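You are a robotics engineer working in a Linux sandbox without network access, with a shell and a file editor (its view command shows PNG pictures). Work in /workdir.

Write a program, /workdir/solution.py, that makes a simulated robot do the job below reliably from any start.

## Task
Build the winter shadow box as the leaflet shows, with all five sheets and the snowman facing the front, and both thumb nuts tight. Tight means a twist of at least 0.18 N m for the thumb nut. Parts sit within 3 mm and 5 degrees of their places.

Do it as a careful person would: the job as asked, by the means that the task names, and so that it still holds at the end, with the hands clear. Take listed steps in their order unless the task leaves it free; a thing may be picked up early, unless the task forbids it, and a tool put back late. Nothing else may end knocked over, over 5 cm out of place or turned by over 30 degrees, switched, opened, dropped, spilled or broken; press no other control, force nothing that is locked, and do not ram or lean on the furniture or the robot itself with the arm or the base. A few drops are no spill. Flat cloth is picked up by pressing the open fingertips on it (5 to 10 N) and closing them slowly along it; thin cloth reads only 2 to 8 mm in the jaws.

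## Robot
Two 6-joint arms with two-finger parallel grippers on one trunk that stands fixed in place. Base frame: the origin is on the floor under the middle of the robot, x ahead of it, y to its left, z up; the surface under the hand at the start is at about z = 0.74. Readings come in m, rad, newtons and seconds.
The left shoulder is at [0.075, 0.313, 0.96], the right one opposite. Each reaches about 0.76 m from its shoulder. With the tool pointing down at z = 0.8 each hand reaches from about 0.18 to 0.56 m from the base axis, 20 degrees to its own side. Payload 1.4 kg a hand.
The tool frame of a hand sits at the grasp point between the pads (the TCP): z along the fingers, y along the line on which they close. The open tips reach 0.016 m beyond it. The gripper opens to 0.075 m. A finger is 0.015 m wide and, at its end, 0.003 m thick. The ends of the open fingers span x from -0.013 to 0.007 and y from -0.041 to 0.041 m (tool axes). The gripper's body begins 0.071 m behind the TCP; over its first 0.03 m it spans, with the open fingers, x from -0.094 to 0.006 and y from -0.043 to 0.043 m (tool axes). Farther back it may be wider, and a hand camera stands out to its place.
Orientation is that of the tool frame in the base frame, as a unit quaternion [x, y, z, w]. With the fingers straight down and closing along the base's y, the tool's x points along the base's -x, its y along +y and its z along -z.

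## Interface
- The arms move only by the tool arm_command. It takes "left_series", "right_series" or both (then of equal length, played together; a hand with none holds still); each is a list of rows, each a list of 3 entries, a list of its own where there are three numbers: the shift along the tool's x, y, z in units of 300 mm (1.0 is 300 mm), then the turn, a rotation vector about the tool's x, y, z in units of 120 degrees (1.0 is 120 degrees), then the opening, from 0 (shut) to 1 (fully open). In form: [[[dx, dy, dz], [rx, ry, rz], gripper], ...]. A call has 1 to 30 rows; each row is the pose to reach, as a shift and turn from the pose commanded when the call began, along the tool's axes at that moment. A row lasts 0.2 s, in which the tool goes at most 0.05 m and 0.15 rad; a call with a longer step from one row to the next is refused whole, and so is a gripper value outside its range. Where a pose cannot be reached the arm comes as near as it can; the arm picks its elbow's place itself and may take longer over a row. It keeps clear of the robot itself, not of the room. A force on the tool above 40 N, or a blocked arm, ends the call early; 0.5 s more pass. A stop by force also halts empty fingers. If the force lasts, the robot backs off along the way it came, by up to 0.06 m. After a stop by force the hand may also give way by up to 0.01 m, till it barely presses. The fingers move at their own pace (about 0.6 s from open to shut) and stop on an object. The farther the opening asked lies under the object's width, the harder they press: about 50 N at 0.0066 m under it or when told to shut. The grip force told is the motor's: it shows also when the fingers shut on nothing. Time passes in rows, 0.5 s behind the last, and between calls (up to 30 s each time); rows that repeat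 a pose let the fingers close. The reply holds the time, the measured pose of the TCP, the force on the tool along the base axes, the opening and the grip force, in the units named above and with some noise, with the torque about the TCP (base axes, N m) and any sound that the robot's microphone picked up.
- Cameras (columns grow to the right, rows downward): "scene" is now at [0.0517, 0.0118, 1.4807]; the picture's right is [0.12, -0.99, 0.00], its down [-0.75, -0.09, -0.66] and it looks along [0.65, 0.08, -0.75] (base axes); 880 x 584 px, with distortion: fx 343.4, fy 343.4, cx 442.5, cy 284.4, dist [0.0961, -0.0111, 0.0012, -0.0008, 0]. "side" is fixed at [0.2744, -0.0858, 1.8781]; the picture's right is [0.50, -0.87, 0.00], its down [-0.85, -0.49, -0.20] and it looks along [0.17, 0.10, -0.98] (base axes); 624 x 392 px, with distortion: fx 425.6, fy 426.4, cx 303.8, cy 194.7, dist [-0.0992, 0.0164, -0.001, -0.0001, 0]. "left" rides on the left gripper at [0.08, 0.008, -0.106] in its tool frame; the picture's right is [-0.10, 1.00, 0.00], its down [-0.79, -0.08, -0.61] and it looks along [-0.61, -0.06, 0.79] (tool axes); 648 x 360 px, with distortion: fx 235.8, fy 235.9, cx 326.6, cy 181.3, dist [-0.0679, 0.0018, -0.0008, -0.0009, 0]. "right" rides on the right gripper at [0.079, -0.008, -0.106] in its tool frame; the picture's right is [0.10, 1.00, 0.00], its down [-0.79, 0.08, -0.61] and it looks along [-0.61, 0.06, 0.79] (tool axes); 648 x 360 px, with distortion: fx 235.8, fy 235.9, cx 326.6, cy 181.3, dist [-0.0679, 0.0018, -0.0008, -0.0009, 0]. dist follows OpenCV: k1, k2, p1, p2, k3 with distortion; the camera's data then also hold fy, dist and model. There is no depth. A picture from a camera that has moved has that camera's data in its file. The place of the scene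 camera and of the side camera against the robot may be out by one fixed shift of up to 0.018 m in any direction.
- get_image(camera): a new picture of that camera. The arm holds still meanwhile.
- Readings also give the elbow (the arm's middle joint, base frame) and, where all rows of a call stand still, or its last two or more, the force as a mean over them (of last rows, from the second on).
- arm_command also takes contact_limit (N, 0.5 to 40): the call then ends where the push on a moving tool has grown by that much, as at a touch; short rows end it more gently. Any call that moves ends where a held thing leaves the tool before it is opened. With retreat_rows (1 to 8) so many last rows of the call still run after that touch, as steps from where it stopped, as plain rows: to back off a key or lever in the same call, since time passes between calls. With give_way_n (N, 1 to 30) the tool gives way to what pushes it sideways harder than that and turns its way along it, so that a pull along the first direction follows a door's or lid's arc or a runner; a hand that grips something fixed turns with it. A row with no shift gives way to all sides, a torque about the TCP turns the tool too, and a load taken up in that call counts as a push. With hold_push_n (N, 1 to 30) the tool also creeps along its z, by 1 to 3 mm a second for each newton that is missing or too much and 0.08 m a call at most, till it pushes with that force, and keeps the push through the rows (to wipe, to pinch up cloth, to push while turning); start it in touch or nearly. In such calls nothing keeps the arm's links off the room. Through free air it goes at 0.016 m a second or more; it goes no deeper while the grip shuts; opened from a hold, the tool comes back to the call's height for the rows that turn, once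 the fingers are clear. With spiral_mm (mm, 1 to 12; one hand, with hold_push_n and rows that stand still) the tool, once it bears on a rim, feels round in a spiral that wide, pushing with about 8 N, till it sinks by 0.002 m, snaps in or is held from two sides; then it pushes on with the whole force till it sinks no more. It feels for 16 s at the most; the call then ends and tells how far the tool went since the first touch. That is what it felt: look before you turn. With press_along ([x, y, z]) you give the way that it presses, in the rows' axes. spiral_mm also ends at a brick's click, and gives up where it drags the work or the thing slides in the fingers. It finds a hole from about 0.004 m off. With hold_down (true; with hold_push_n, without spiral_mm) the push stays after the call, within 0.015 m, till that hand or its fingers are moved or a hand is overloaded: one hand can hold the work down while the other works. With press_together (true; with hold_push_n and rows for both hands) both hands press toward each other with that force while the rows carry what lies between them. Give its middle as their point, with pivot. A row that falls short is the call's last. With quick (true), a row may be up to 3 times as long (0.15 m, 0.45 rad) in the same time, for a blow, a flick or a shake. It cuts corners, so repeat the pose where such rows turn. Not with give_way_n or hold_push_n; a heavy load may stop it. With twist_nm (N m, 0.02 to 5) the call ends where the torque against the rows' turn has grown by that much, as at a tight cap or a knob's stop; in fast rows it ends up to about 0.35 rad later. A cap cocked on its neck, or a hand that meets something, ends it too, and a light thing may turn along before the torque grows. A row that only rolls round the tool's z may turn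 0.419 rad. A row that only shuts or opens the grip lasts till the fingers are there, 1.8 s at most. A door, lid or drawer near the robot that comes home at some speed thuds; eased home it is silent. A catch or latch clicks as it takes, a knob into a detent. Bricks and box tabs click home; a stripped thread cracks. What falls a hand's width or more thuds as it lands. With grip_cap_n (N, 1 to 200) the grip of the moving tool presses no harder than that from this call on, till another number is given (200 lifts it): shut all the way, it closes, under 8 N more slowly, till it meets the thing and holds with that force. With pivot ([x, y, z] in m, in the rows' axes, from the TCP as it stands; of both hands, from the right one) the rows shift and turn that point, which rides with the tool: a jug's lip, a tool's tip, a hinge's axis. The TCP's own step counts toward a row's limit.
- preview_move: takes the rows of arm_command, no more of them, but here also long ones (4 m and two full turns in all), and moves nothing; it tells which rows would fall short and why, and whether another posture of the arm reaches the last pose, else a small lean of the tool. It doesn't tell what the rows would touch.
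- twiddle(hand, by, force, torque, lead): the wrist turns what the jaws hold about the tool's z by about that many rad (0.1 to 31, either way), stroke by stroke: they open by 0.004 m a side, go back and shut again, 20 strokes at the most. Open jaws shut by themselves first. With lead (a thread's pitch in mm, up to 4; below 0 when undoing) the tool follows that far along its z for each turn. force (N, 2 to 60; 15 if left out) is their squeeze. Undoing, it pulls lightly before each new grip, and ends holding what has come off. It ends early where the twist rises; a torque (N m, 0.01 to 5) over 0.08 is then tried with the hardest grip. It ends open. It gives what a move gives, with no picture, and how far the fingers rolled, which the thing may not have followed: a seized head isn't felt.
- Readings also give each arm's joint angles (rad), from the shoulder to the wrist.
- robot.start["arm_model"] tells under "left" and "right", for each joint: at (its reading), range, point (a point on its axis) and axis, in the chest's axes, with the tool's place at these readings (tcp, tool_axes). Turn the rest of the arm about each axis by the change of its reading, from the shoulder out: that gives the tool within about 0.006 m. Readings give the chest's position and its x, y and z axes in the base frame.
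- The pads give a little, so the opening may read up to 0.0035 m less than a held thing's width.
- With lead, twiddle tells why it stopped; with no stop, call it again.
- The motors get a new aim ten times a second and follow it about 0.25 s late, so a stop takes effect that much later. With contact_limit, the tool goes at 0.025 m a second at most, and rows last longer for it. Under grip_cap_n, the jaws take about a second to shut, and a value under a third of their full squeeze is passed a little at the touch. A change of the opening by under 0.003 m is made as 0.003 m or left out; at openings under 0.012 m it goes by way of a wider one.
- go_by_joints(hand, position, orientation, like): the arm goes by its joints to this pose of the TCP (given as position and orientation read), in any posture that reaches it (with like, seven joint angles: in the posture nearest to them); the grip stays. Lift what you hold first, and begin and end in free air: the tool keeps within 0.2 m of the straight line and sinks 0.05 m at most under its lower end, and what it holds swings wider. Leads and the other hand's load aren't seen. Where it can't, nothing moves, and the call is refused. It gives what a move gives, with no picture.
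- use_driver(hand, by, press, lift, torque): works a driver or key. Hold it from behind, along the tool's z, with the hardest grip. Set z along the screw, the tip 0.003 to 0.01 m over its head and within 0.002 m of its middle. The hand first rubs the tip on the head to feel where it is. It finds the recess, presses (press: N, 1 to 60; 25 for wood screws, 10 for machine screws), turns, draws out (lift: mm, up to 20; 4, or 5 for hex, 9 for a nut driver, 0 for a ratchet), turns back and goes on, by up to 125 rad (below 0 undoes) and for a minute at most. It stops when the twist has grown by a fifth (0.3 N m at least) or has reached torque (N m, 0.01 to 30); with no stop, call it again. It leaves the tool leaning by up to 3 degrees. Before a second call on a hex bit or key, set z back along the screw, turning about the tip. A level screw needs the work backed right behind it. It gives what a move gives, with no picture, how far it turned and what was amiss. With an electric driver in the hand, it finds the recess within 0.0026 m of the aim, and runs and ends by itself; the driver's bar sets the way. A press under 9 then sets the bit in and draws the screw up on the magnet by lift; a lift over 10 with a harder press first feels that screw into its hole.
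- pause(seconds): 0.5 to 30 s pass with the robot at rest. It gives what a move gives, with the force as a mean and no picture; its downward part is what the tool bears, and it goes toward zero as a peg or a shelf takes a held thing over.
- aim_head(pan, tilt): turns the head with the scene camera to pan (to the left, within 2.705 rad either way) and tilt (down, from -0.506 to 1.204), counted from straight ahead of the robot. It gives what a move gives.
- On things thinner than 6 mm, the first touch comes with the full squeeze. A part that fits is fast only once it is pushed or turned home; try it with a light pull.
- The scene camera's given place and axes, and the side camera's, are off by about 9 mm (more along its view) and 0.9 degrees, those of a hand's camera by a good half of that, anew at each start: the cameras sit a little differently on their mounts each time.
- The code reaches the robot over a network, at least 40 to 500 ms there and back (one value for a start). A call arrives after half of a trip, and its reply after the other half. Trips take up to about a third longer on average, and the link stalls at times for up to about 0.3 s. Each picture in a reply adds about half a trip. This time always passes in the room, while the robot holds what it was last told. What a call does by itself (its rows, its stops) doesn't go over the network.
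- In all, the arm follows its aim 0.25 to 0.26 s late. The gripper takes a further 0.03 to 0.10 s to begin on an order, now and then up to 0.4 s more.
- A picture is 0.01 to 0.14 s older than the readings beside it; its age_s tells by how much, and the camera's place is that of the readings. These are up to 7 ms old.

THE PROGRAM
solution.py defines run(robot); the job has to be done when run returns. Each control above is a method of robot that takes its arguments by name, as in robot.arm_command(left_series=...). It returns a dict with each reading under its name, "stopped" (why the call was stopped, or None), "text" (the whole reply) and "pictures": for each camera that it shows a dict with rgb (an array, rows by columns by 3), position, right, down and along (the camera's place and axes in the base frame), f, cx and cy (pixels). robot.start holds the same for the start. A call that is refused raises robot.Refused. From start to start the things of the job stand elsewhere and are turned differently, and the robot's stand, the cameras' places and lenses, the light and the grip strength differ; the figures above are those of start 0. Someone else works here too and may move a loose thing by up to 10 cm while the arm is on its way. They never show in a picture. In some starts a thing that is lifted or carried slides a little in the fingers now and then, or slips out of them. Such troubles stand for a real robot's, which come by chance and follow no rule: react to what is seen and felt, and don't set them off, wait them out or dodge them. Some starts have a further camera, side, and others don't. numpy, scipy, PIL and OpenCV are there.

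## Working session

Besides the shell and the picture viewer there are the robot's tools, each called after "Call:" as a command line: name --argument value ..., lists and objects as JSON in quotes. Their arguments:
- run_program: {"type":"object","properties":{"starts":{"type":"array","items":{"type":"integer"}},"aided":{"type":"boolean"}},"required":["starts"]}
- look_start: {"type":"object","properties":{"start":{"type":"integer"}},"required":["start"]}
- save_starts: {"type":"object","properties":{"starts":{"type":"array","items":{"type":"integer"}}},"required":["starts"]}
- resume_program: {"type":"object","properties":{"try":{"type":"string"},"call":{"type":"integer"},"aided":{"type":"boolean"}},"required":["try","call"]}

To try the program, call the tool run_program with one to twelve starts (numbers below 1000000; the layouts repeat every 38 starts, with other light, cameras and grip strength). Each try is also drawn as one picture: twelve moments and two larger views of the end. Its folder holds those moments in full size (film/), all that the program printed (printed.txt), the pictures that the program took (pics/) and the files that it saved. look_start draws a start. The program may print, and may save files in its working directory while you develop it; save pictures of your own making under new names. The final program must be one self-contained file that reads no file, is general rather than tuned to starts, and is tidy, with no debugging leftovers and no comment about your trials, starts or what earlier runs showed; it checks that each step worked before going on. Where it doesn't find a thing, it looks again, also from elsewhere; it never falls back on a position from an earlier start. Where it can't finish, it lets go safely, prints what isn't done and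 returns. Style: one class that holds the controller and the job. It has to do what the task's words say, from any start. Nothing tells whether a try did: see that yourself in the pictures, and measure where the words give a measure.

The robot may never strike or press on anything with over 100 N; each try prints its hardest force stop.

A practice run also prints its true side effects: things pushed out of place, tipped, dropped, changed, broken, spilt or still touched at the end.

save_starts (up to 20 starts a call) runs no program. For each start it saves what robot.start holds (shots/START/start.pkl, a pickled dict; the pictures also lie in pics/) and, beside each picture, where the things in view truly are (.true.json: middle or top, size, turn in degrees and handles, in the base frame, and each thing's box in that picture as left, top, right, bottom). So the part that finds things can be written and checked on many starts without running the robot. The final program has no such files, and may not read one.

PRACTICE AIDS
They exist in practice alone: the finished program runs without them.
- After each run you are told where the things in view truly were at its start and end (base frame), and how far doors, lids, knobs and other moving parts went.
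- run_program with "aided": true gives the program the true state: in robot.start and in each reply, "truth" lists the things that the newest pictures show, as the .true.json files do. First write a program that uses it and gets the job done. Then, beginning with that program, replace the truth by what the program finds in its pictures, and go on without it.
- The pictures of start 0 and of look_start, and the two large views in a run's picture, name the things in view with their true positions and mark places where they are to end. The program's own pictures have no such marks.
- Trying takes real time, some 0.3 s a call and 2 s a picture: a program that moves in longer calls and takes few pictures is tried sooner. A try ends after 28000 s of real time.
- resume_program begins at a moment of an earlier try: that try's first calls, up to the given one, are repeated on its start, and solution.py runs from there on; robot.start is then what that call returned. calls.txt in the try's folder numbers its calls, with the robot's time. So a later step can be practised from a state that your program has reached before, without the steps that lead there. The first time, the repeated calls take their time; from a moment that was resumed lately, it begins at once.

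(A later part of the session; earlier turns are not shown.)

View /workdir/start0/pics/000_scene.png

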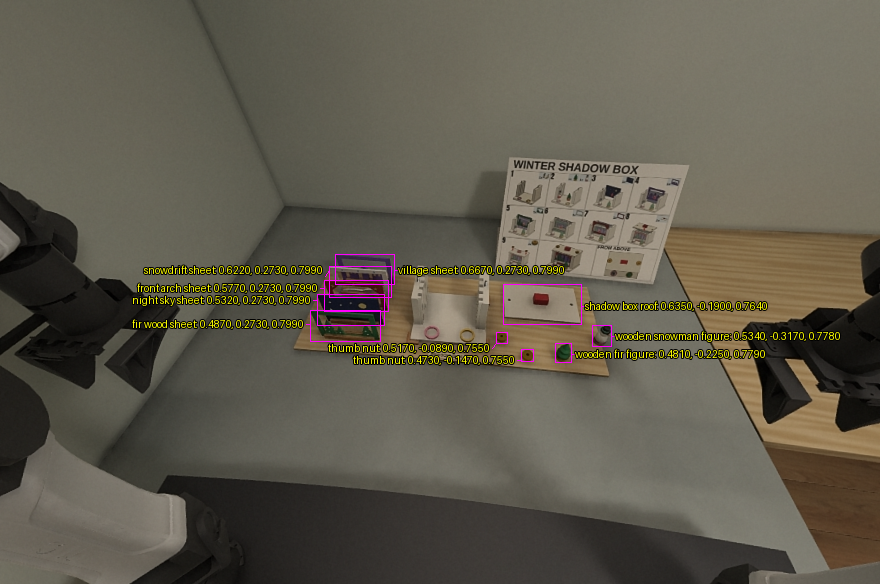

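```bash
cd /workdir && cat > t1.py <<'E'
from common import *
st,rec,log=pickle.load(open('runs/008_start19/rec.pkl','rb'))
for i,(tag,cam,r,rd) in enumerate(rec):
    p=r['pictures'][cam]
    print(i,tag,cam,np.round(p['position'],3),np.round(p['along'],2), [t['name'][:8] for t in r['truth']])
ims=[rec[i][2]['pictures'][rec[i][1]]['rgb'][::-1,::-1] for i in range(12,24)]
save('a',grid(ims,3))
print(rec[12][2]['pictures']['left'].keys(), rec[12][2]['truth'])
E
python t1.py
```

```text
0 jaw left [0.171 0.307 1.006] [ 0.61 -0.06 -0.79] ['night sk', 'village ', 'fir wood', 'snowdrif', 'front ar', 'shadow b', 'wooden s', 'wooden f', 'thumb nu', 'thumb nu', 'shadow b', 'shadow b']
1 jaw left [0.171 0.306 1.006] [ 0.61 -0.06 -0.79] ['night sk', 'village ', 'fir wood', 'snowdrif', 'front ar', 'shadow b', 'wooden s', 'wooden f', 'thumb nu', 'thumb nu', 'shadow b', 'shadow b']
2 jaw left [0.171 0.306 1.005] [ 0.6  -0.06 -0.8 ] ['night sk', 'village ', 'fir wood', 'snowdrif', 'front ar', 'shadow b', 'wooden s', 'wooden f', 'thumb nu', 'thumb nu', 'shadow b', 'shadow b']
3 jaw left [0.171 0.306 1.005] [ 0.6  -0.07 -0.8 ] ['night sk', 'village ', 'fir wood', 'snowdrif', 'front ar', 'shadow b', 'wooden s', 'wooden f', 'thumb nu', 'thumb nu', 'shadow b', 'shadow b']
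4 jaw left [0.171 0.306 1.005] [ 0.6  -0.07 -0.8 ] ['night sk', 'village ', 'fir wood', 'snowdrif', 'front ar', 'shadow b', 'wooden s', 'wooden f', 'thumb nu', 'thumb nu', 'shadow b', 'shadow b']
5 jaw left [0.171 0.306 1.005] [ 0.6  -0.07 -0.8 ] ['night sk', 'village ', 'fir wood', 'snowdrif', 'front ar', 'shadow b', 'wooden s', 'wooden f', 'thumb nu', 'thumb nu', 'shadow b', 'shadow b']
6 jaw right [ 0.172 -0.306  1.007] [ 0.62  0.06 -0.78] ['night sk', 'village ', 'fir wood', 'snowdrif', 'front ar', 'shadow b', 'wooden s', 'wooden f', 'thumb nu', 'thumb nu', 'shadow b', 'shadow b']
7 jaw right [ 0.171 -0.306  1.006] [ 0.62  0.06 -0.78] ['night sk', 'village ', 'fir wood', 'snowdrif', 'front ar', 'shadow b', 'wooden s', 'wooden f', 'thumb nu', 'thumb nu', 'shadow b', 'shadow b']
8 jaw right [ 0.171 -0.306  1.006] [ 0.62  0.06 -0.78] ['night sk', 'village ', 'fir wood', 'snowdrif', 'front ar', 'shadow b', 'wooden s', 'wooden f', 'thumb nu', 'thumb nu', 'shadow b', 'shadow b']
9 jaw right [ 0.171 -0.306  1.006] [ 0.62  0.06 -0.78] ['night sk', 'village ', 'fir wood', 'snowdrif', 'front ar', 'shadow b', 'wooden s', 'wooden f', 'thumb nu', 'thumb nu', 'shadow b', 'shadow b']
10 jaw right [ 0.171 -0.306  1.006] [ 0.62  0.06 -0.78] ['night sk', 'village ', 'fir wood', 'snowdrif', 'front ar', 'shadow b', 'wooden s', 'wooden f', 'thumb nu', 'thumb nu', 'shadow b', 'shadow b']
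11 jaw right [ 0.17  -0.306  1.006] [ 0.62  0.06 -0.78] ['night sk', 'village ', 'fir wood', 'snowdrif', 'front ar', 'shadow b', 'wooden s', 'wooden f', 'thumb nu', 'thumb nu', 'shadow b', 'shadow b']
12 frame left [0.424 0.209 1.038] [ 0.23 -0.75 -0.62] ['night sk', 'village ', 'fir wood', 'snowdrif', 'front ar', 'shadow b', 'wooden s', 'wooden f', 'thumb nu', 'thumb nu', 'shadow b', 'shadow b']
13 frame left [0.37  0.108 0.981] [ 0.82 -0.35 -0.46] ['night sk', 'village ', 'fir wood', 'snowdrif', 'front ar', 'shadow b', 'wooden s', 'wooden f', 'thumb nu', 'thumb nu', 'shadow b', 'shadow b', 'leaflet']
14 frame left [0.42  0.157 0.969] [ 0.63 -0.72 -0.29] ['night sk', 'village ', 'fir wood', 'snowdrif', 'front ar', 'shadow b', 'wooden s', 'wooden f', 'thumb nu', 'thumb nu', 'shadow b', 'shadow b', 'leaflet']
15 frame left [0.514 0.262 0.937] [ 0.1  -0.99 -0.12] ['night sk', 'village ', 'fir wood', 'snowdrif', 'front ar', 'shadow b', 'wooden s', 'wooden f', 'thumb nu', 'thumb nu', 'shadow b', 'shadow b']
16 frame left [0.43  0.187 1.008] [ 0.66 -0.6  -0.46] ['night sk', 'village ', 'fir wood', 'snowdrif', 'front ar', 'shadow b', 'wooden s', 'wooden f', 'thumb nu', 'thumb nu', 'shadow b', 'shadow b']
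17 frame left [0.482 0.222 1.011] [ 0.23 -0.8  -0.55] ['night sk', 'village ', 'fir wood', 'snowdrif', 'front ar', 'shadow b', 'wooden s', 'wooden f', 'thumb nu', 'thumb nu', 'shadow b', 'shadow b']
18 frame left [0.358 0.228 1.002] [ 0.59 -0.71 -0.39] ['night sk', 'village ', 'fir wood', 'snowdrif', 'front ar', 'shadow b', 'wooden s', 'wooden f', 'thumb nu', 'thumb nu', 'shadow b', 'shadow b']
19 frame left [0.404 0.206 1.031] [ 0.33 -0.68 -0.65] ['night sk', 'village ', 'fir wood', 'snowdrif', 'front ar', 'shadow b', 'wooden s', 'wooden f', 'thumb nu', 'thumb nu', 'shadow b', 'shadow b']
20 frame left [0.411 0.127 0.959] [ 0.68 -0.67 -0.29] ['night sk', 'village ', 'fir wood', 'snowdrif', 'front ar', 'shadow b', 'wooden s', 'wooden f', 'thumb nu', 'thumb nu', 'shadow b', 'shadow b', 'leaflet']
21 frame left [0.411 0.112 1.025] [ 0.41 -0.69 -0.6 ] ['night sk', 'village ', 'fir wood', 'snowdrif', 'front ar', 'shadow b', 'wooden s', 'wooden f', 'thumb nu', 'thumb nu', 'shadow b', 'shadow b', 'leaflet']
22 frame left [0.447 0.204 0.983] [ 0.06 -0.91 -0.41] ['night sk', 'village ', 'fir wood', 'snowdrif', 'front ar', 'shadow b', 'wooden s', 'wooden f', 'thumb nu', 'thumb nu', 'shadow b', 'shadow b']
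23 frame left [0.462 0.173 1.021] [ 0.35 -0.76 -0.55] ['night sk', 'village ', 'fir wood', 'snowdrif', 'front ar', 'shadow b', 'wooden s', 'wooden f', 'thumb nu', 'thumb nu', 'shadow b', 'shadow b', 'leaflet']
24 frame left [0.384 0.145 0.992] [ 0.48 -0.72 -0.5 ] ['night sk', 'village ', 'fir wood', 'snowdrif', 'front ar', 'shadow b', 'wooden s', 'wooden f', 'thumb nu', 'thumb nu', 'shadow b', 'shadow b']
25 frame left [0.44  0.148 0.994] [ 0.39 -0.76 -0.52] ['night sk', 'village ', 'fir wood', 'snowdrif', 'front ar', 'shadow b', 'wooden s', 'wooden f', 'thumb nu', 'thumb nu', 'shadow b', 'shadow b', 'leaflet']
26 frame left [0.499 0.222 0.958] [ 0.15 -0.94 -0.29] ['night sk', 'village ', 'fir wood', 'snowdrif', 'front ar', 'shadow b', 'wooden s', 'wooden f', 'thumb nu', 'thumb nu', 'shadow b', 'shadow b', 'leaflet']
27 frame left [0.359 0.13  0.989] [ 0.66 -0.63 -0.41] ['night sk', 'village ', 'fir wood', 'snowdrif', 'front ar', 'shadow b', 'wooden s', 'wooden f', 'thumb nu', 'thumb nu', 'shadow b', 'shadow b']
28 frame left [0.318 0.063 0.998] [ 0.81 -0.35 -0.46] ['night sk', 'village ', 'fir wood', 'snowdrif', 'front ar', 'shadow b', 'wooden s', 'wooden f', 'thumb nu', 'thumb nu', 'shadow b', 'shadow b']
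29 frame left [0.393 0.143 1.005] [ 0.7  -0.36 -0.61] ['night sk', 'village ', 'fir wood', 'snowdrif', 'front ar', 'shadow b', 'wooden s', 'wooden f', 'thumb nu', 'thumb nu', 'shadow b', 'shadow b']
30 frame left [0.471 0.238 0.974] [ 0.17 -0.89 -0.42] ['night sk', 'village ', 'fir wood', 'snowdrif', 'front ar', 'shadow b', 'wooden s', 'wooden f', 'thumb nu', 'thumb nu', 'shadow b', 'shadow b']
31 frame left [0.418 0.092 0.988] [ 0.61 -0.63 -0.48] ['night sk', 'village ', 'fir wood', 'snowdrif', 'front ar', 'shadow b', 'wooden s', 'wooden f', 'thumb nu', 'thumb nu', 'shadow b', 'shadow b', 'leaflet']
32 frame left [0.528 0.243 1.006] [-0.02 -0.89 -0.46] ['night sk', 'village ', 'fir wood', 'snowdrif', 'front ar', 'shadow b', 'wooden s', 'wooden f', 'thumb nu', 'thumb nu', 'shadow b', 'shadow b']
33 frame left [0.432 0.219 1.042] [ 0.16 -0.69 -0.71] ['night sk', 'village ', 'fir wood', 'snowdrif', 'front ar', 'shadow b', 'wooden s', 'wooden f', 'thumb nu', 'thumb nu', 'shadow b', 'shadow b']
34 rack left [0.335 0.273 0.959] [ 0.92 -0.06 -0.39] ['night sk', 'village ', 'fir wood', 'snowdrif', 'front ar', 'shadow b', 'wooden s', 'wooden f', 'thumb nu', 'thumb nu', 'shadow b', 'shadow b']
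35 rack left [0.38  0.357 0.94 ] [ 0.77 -0.51 -0.38] ['night sk', 'village ', 'fir wood', 'snowdrif', 'front ar', 'shadow b', 'wooden s', 'wooden f', 'thumb nu', 'thumb nu', 'shadow b', 'shadow b']
36 rack left [0.461 0.383 0.953] [ 0.37 -0.76 -0.54] ['night sk', 'village ', 'fir wood', 'snowdrif', 'front ar', 'shadow b', 'wooden s', 'wooden f', 'thumb nu', 'thumb nu', 'shadow b', 'shadow b']
37 rack left [0.383 0.22  0.928] [ 0.89  0.26 -0.38] ['night sk', 'village ', 'fir wood', 'snowdrif', 'front ar', 'shadow b', 'wooden s', 'wooden f', 'thumb nu', 'thumb nu', 'shadow b', 'shadow b']
38 frame right [ 0.361 -0.098  1.017] [ 0.69  0.44 -0.57] ['night sk', 'village ', 'fir wood', 'snowdrif', 'front ar', 'shadow b', 'wooden s', 'wooden f', 'thumb nu', 'thumb nu', 'shadow b', 'shadow b', 'leaflet']
39 frame right [ 0.385 -0.03   0.988] [ 0.6   0.67 -0.43] ['night sk', 'village ', 'fir wood', 'snowdrif', 'front ar', 'shadow b', 'wooden s', 'wooden f', 'thumb nu', 'thumb nu', 'shadow b', 'shadow b', 'leaflet']
40 frame right [ 0.371 -0.069  0.955] [ 0.91  0.32 -0.24] ['night sk', 'village ', 'fir wood', 'snowdrif', 'front ar', 'shadow b', 'wooden s', 'wooden f', 'thumb nu', 'thumb nu', 'shadow b', 'shadow b', 'leaflet']
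41 frame right [ 0.423 -0.133  0.99 ] [ 0.22  0.81 -0.54] ['night sk', 'village ', 'fir wood', 'snowdrif', 'front ar', 'shadow b', 'wooden s', 'wooden f', 'thumb nu', 'thumb nu', 'shadow b', 'shadow b', 'leaflet']
42 frame right [ 0.322 -0.069  0.966] [ 0.74  0.57 -0.35] ['night sk', 'village ', 'fir wood', 'snowdrif', 'front ar', 'shadow b', 'wooden s', 'wooden f', 'thumb nu', 'thumb nu', 'shadow b', 'shadow b', 'leaflet']
43 frame right [ 0.493 -0.193  0.981] [-0.05  0.89 -0.45] ['night sk', 'village ', 'fir wood', 'snowdrif', 'front ar', 'shadow b', 'wooden s', 'wooden f', 'thumb nu', 'thumb nu', 'shadow b', 'shadow b', 'leaflet']
44 frame right [0.252 0.023 0.963] [ 0.98 -0.08 -0.2 ] ['night sk', 'village ', 'fir wood', 'snowdrif', 'front ar', 'shadow b', 'wooden s', 'wooden f', 'thumb nu', 'thumb nu', 'shadow b', 'shadow b']
45 frame right [ 0.366 -0.101  0.992] [ 0.79  0.37 -0.49] ['night sk', 'village ', 'fir wood', 'snowdrif', 'front ar', 'shadow b', 'wooden s', 'wooden f', 'thumb nu', 'thumb nu', 'shadow b', 'shadow b', 'leaflet']
46 frame right [ 0.475 -0.11   0.99 ] [ 0.09  0.87 -0.49] ['night sk', 'village ', 'fir wood', 'snowdrif', 'front ar', 'shadow b', 'wooden s', 'wooden f', 'thumb nu', 'thumb nu', 'shadow b', 'shadow b', 'leaflet']
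47 frame right [ 0.455 -0.099  0.982] [ 0.34  0.84 -0.42] ['night sk', 'village ', 'fir wood', 'snowdrif', 'front ar', 'shadow b', 'wooden s', 'wooden f', 'thumb nu', 'thumb nu', 'shadow b', 'shadow b', 'leaflet']
48 frame right [ 0.345 -0.004  1.002] [ 0.85 -0.04 -0.52] ['night sk', 'village ', 'fir wood', 'snowdrif', 'front ar', 'shadow b', 'wooden s', 'wooden f', 'thumb nu', 'thumb nu', 'shadow b', 'shadow b', 'leaflet']
49 frame right [ 0.383 -0.118  0.999] [ 0.54  0.58 -0.61] ['night sk', 'village ', 'fir wood', 'snowdrif', 'front ar', 'shadow b', 'wooden s', 'wooden f', 'thumb nu', 'thumb nu', 'shadow b', 'shadow b', 'leaflet']
50 frame right [ 0.386 -0.069  1.028] [ 0.4   0.74 -0.54] ['night sk', 'village ', 'fir wood', 'snowdrif', 'front ar', 'shadow b', 'wooden s', 'wooden f', 'thumb nu', 'thumb nu', 'shadow b', 'shadow b', 'leaflet']
51 frame right [ 0.328 -0.092  0.999] [ 0.7   0.5  -0.51] ['night sk', 'village ', 'fir wood', 'snowdrif', 'front ar', 'shadow b', 'wooden s', 'wooden f', 'thumb nu', 'thumb nu', 'shadow b', 'shadow b', 'leaflet']
52 frame right [ 0.33  -0.101  0.97 ] [ 0.67  0.64 -0.38] ['night sk', 'village ', 'fir wood', 'snowdrif', 'front ar', 'shadow b', 'wooden s', 'wooden f', 'thumb nu', 'thumb nu', 'shadow b', 'shadow b', 'leaflet']
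53 frame right [ 0.437 -0.151  1.01 ] [ 0.16  0.76 -0.63] ['night sk', 'village ', 'fir wood', 'snowdrif', 'front ar', 'shadow b', 'wooden s', 'wooden f', 'thumb nu', 'thumb nu', 'shadow b', 'shadow b', 'leaflet']
54 frame right [0.259 0.033 0.947] [ 0.99  0.1  -0.13] ['night sk', 'village ', 'fir wood', 'snowdrif', 'front ar', 'shadow b', 'wooden s', 'wooden f', 'thumb nu', 'thumb nu', 'shadow b', 'shadow b']
55 frame right [ 0.411 -0.115  1.027] [ 0.39  0.67 -0.63] ['night sk', 'village ', 'fir wood', 'snowdrif', 'front ar', 'shadow b', 'wooden s', 'wooden f', 'thumb nu', 'thumb nu', 'shadow b', 'shadow b', 'leaflet']
56 frame right [0.313 0.027 1.012] [ 0.8   0.18 -0.57] ['night sk', 'village ', 'fir wood', 'snowdrif', 'front ar', 'shadow b', 'wooden s', 'wooden f', 'thumb nu', 'thumb nu', 'shadow b', 'shadow b']
57 frame right [ 0.368 -0.062  0.991] [ 0.68  0.49 -0.54] ['night sk', 'village ', 'fir wood', 'snowdrif', 'front ar', 'shadow b', 'wooden s', 'wooden f', 'thumb nu', 'thumb nu', 'shadow b', 'shadow b', 'leaflet']
58 frame right [ 0.399 -0.116  0.988] [ 0.36  0.8  -0.47] ['night sk', 'village ', 'fir wood', 'snowdrif', 'front ar', 'shadow b', 'wooden s', 'wooden f', 'thumb nu', 'thumb nu', 'shadow b', 'shadow b', 'leaflet']
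59 frame right [ 0.34  -0.068  0.962] [ 0.54  0.8  -0.28] ['night sk', 'village ', 'fir wood', 'snowdrif', 'front ar', 'shadow b', 'wooden s', 'wooden f', 'thumb nu', 'thumb nu', 'shadow b', 'shadow b']
60 shadow box roof right [ 0.422 -0.19   0.881] [ 0.92  0.06 -0.39] ['night sk', 'village ', 'fir wood', 'snowdrif', 'front ar', 'shadow b', 'wooden s', 'wooden f', 'thumb nu', 'thumb nu', 'shadow b', 'shadow b', 'leaflet']
61 shadow box roof right [ 0.438 -0.274  0.824] [ 0.83  0.54 -0.14] ['night sk', 'village ', 'fir wood', 'snowdrif', 'front ar', 'shadow b', 'wooden s', 'wooden f', 'thumb nu', 'thumb nu', 'shadow b', 'leaflet', 'shadow b']
62 shadow box roof right [ 0.405 -0.124  0.875] [ 0.92 -0.26 -0.3 ] ['night sk', 'village ', 'fir wood', 'snowdrif', 'front ar', 'shadow b', 'wooden s', 'wooden f', 'thumb nu', 'thumb nu', 'shadow b', 'shadow b', 'leaflet']
63 wooden snowman figure right [ 0.419 -0.315  0.87 ] [ 0.95  0.05 -0.3 ] ['night sk', 'village ', 'fir wood', 'snowdrif', 'front ar', 'shadow b', 'wooden s', 'wooden f', 'thumb nu', 'thumb nu', 'leaflet', 'shadow b', 'shadow b']
64 wooden snowman figure right [ 0.447 -0.391  0.868] [ 0.7   0.65 -0.3 ] ['night sk', 'village ', 'fir wood', 'snowdrif', 'front ar', 'shadow b', 'wooden s', 'wooden f', 'thumb nu', 'thumb nu', 'leaflet', 'shadow b', 'shadow b']
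65 wooden snowman figure right [ 0.447 -0.234  0.869] [ 0.77 -0.56 -0.3 ] ['night sk', 'village ', 'fir wood', 'snowdrif', 'front ar', 'shadow b', 'wooden s', 'wooden f', 'thumb nu', 'thumb nu', 'leaflet', 'shadow b', 'shadow b']
66 wooden snowman figure right [ 0.522 -0.21   0.901] [ 0.21 -0.82 -0.53] ['night sk', 'village ', 'fir wood', 'snowdrif', 'front ar', 'shadow b', 'wooden s', 'wooden f', 'thumb nu', 'thumb nu', 'leaflet', 'shadow b', 'shadow b']
67 wooden snowman figure right [ 0.54  -0.419  0.901] [-0.06  0.84 -0.53] ['night sk', 'village ', 'fir wood', 'snowdrif', 'front ar', 'shadow b', 'wooden s', 'wooden f', 'thumb nu', 'thumb nu', 'leaflet', 'shadow b', 'shadow b']
68 wooden fir figure right [ 0.35  -0.258  0.868] [ 0.95  0.07 -0.3 ] ['night sk', 'village ', 'fir wood', 'snowdrif', 'front ar', 'shadow b', 'wooden s', 'wooden f', 'thumb nu', 'thumb nu', 'shadow b', 'shadow b', 'leaflet']
69 wooden fir figure right [ 0.372 -0.34   0.856] [ 0.71  0.67 -0.22] ['night sk', 'village ', 'fir wood', 'snowdrif', 'front ar', 'shadow b', 'wooden s', 'wooden f', 'thumb nu', 'thumb nu', 'shadow b', 'shadow b', 'leaflet']
70 thumb nut right [ 0.352 -0.161  0.938] [ 0.61  0.06 -0.79] ['night sk', 'village ', 'fir wood', 'snowdrif', 'front ar', 'shadow b', 'wooden s', 'wooden f', 'thumb nu', 'thumb nu', 'shadow b', 'shadow b', 'leaflet']
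71 thumb nut right [ 0.322 -0.228  0.899] [ 0.7   0.47 -0.54] ['night sk', 'village ', 'fir wood', 'snowdrif', 'front ar', 'shadow b', 'wooden s', 'wooden f', 'thumb nu', 'thumb nu', 'shadow b', 'shadow b', 'leaflet']
72  scene [3.700e-02 1.000e-03 1.464e+00] [ 0.51  0.   -0.86] ['night sk', 'village ', 'fir wood', 'snowdrif', 'front ar', 'shadow b', 'wooden s', 'wooden f', 'thumb nu', 'thumb nu', 'shadow b', 'shadow b']
dict_keys(['position', 'right', 'down', 'along', 'f', 'cx', 'cy', 'fy', 'dist', 'model', 'age_s', 'rgb']) [{'name': 'night sky sheet', 'centre': [0.482, 0.273, 0.799], 'size': [0.14, 0.004, 0.1], 'yaw': -90.0, 'tilt': 0, 'foot_top_z': [0.749, 0.849]}, {'name': 'village sheet', 'centre': [0.617, 0.273, 0.799], 'size': [0.14, 0.004, 0.1], 'yaw': -90.0, 'tilt': 0, 'foot_top_z': [0.749, 0.849]}, {'name': 'fir wood sheet', 'centre': [0.437, 0.273, 0.799], 'size': [0.14, 0.004, 0.1], 'yaw': -90.0, 'tilt': 0, 'foot_top_z': [0.749, 0.849]}, {'name': 'snowdrift sheet', 'centre': [0.572, 0.273, 0.799], 'size': [0.14, 0.004, 0.1], 'yaw': -90.0, 'tilt': 0, 'foot_top_z': [0.749, 0.849]}, {'name': 'front arch sheet', 'centre': [0.527, 0.273, 0.799], 'size': [0.14, 0.004, 0.1], 'yaw': -90.0, 'tilt': 0, 'foot_top_z': [0.749, 0.849]}, {'name': 'shadow box roof', 'centre': [0.585, -0.19, 0.764], 'size': [0.184, 0.112, 0.03], 'yaw': -90.0, 'tilt': 0, 'foot_top_z': [0.749, 0.779]}, {'name': 'wooden snowman figure', 'centre': [0.54, -0.314, 0.778], 'size': [0.026, 0.026, 0.059], 'yaw': 72.0, 'tilt': 0, 'foot_top_z': [0.749, 0.808]}, {'name': 'wooden fir figure', 'centre': [0.47, -0.259, 0.779], 'size': [0.029, 0.029, 0.06], 'yaw': -111.0, 'tilt': 0, 'foot_top_z': [0.749, 0.809]}, {'name': 'thumb nut', 'centre': [0.472, -0.102, 0.755], 'size': [0.026, 0.026, 0.013], 'yaw': 90.0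, 'tilt': 0, 'foot_top_z': [0.749, 0.762]}, {'name': 'thumb nut', 'centre': [0.437, -0.162, 0.755], 'size': [0.026, 0.026, 0.013], 'yaw': 90.0, 'tilt': 0, 'foot_top_z': [0.749, 0.762]}, {'name': 'shadow box frame', 'centre': [0.513, 0.038, 0.815], 'size': [0.18, 0.148, 0.132], 'yaw': -90.0, 'tilt': 0, 'foot_top_z': [0.749, 0.88]}, {'name': 'shadow box board', 'centre': [0.527, 0.038, 0.751], 'size': [0.72, 0.26, 0.023], 'yaw': -90.0, 'tilt': 0, 'foot_top_z': [0.74, 0.763]}]
```

View /workdir/v/a.png

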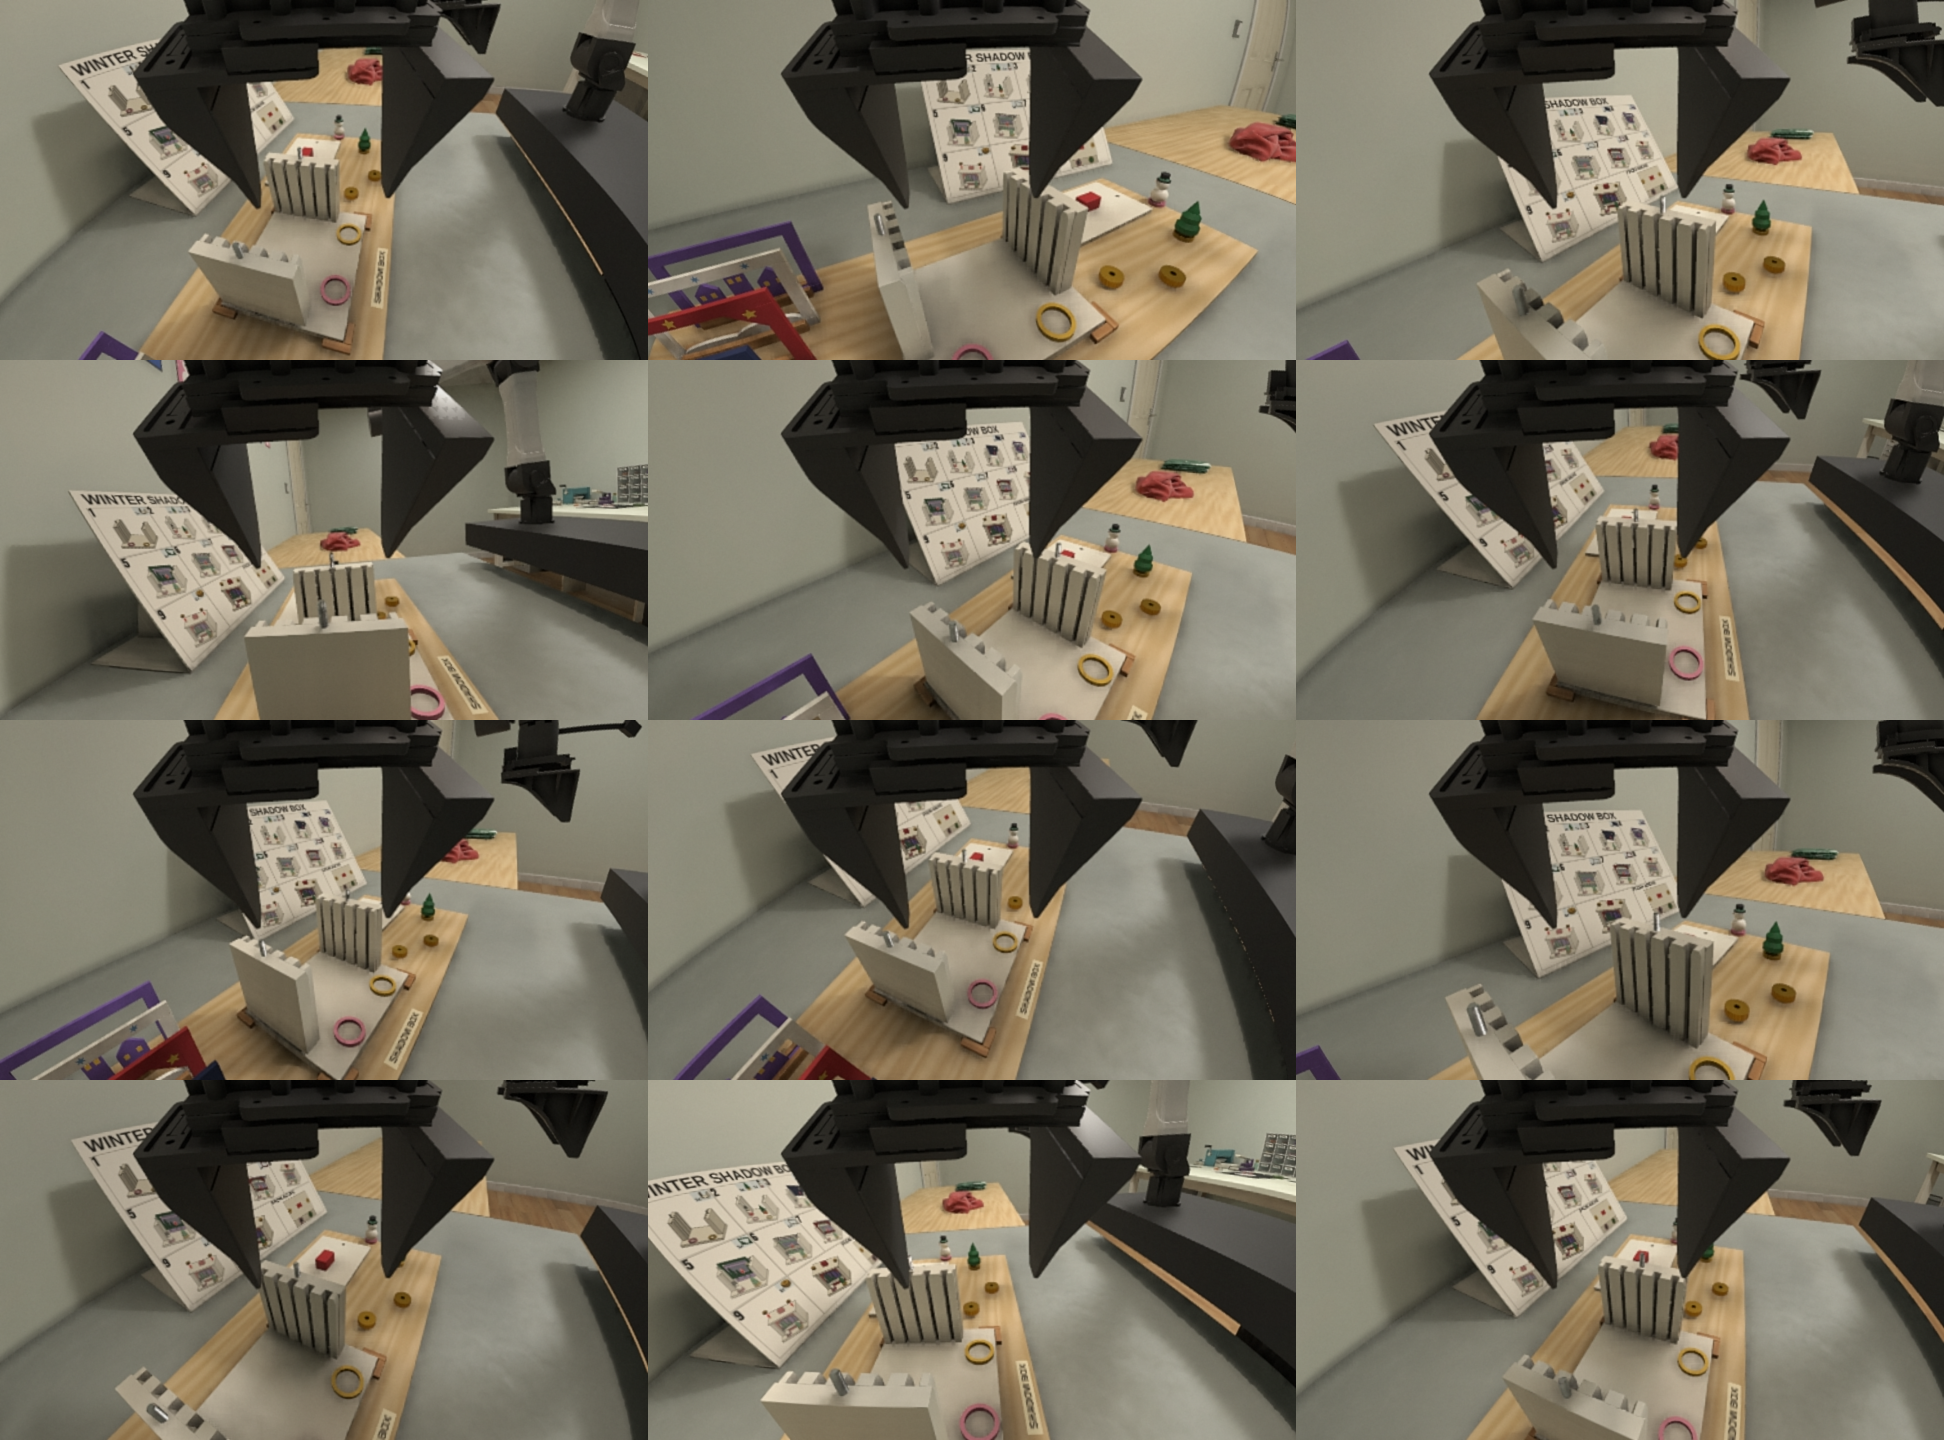

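```bash
cd /workdir && cat > t1.py <<'E'
from common import *
st,rec,log=pickle.load(open('runs/008_start19/rec.pkl','rb'))
def im(i): return rec[i][2]['pictures'][rec[i][1]]['rgb'][::-1,::-1]
def z(i,x,y,w=160,h=120,s=6): return cv2.resize(np.ascontiguousarray(im(i)[y:y+h,x:x+w]),None,fx=s,fy=s,interpolation=cv2.INTER_CUBIC)
save('a',grid([z(20,290,175),z(20,130,240),z(15,250,190),z(23,190,240)],2))
E
python t1.py
```

```text
(no output)
```

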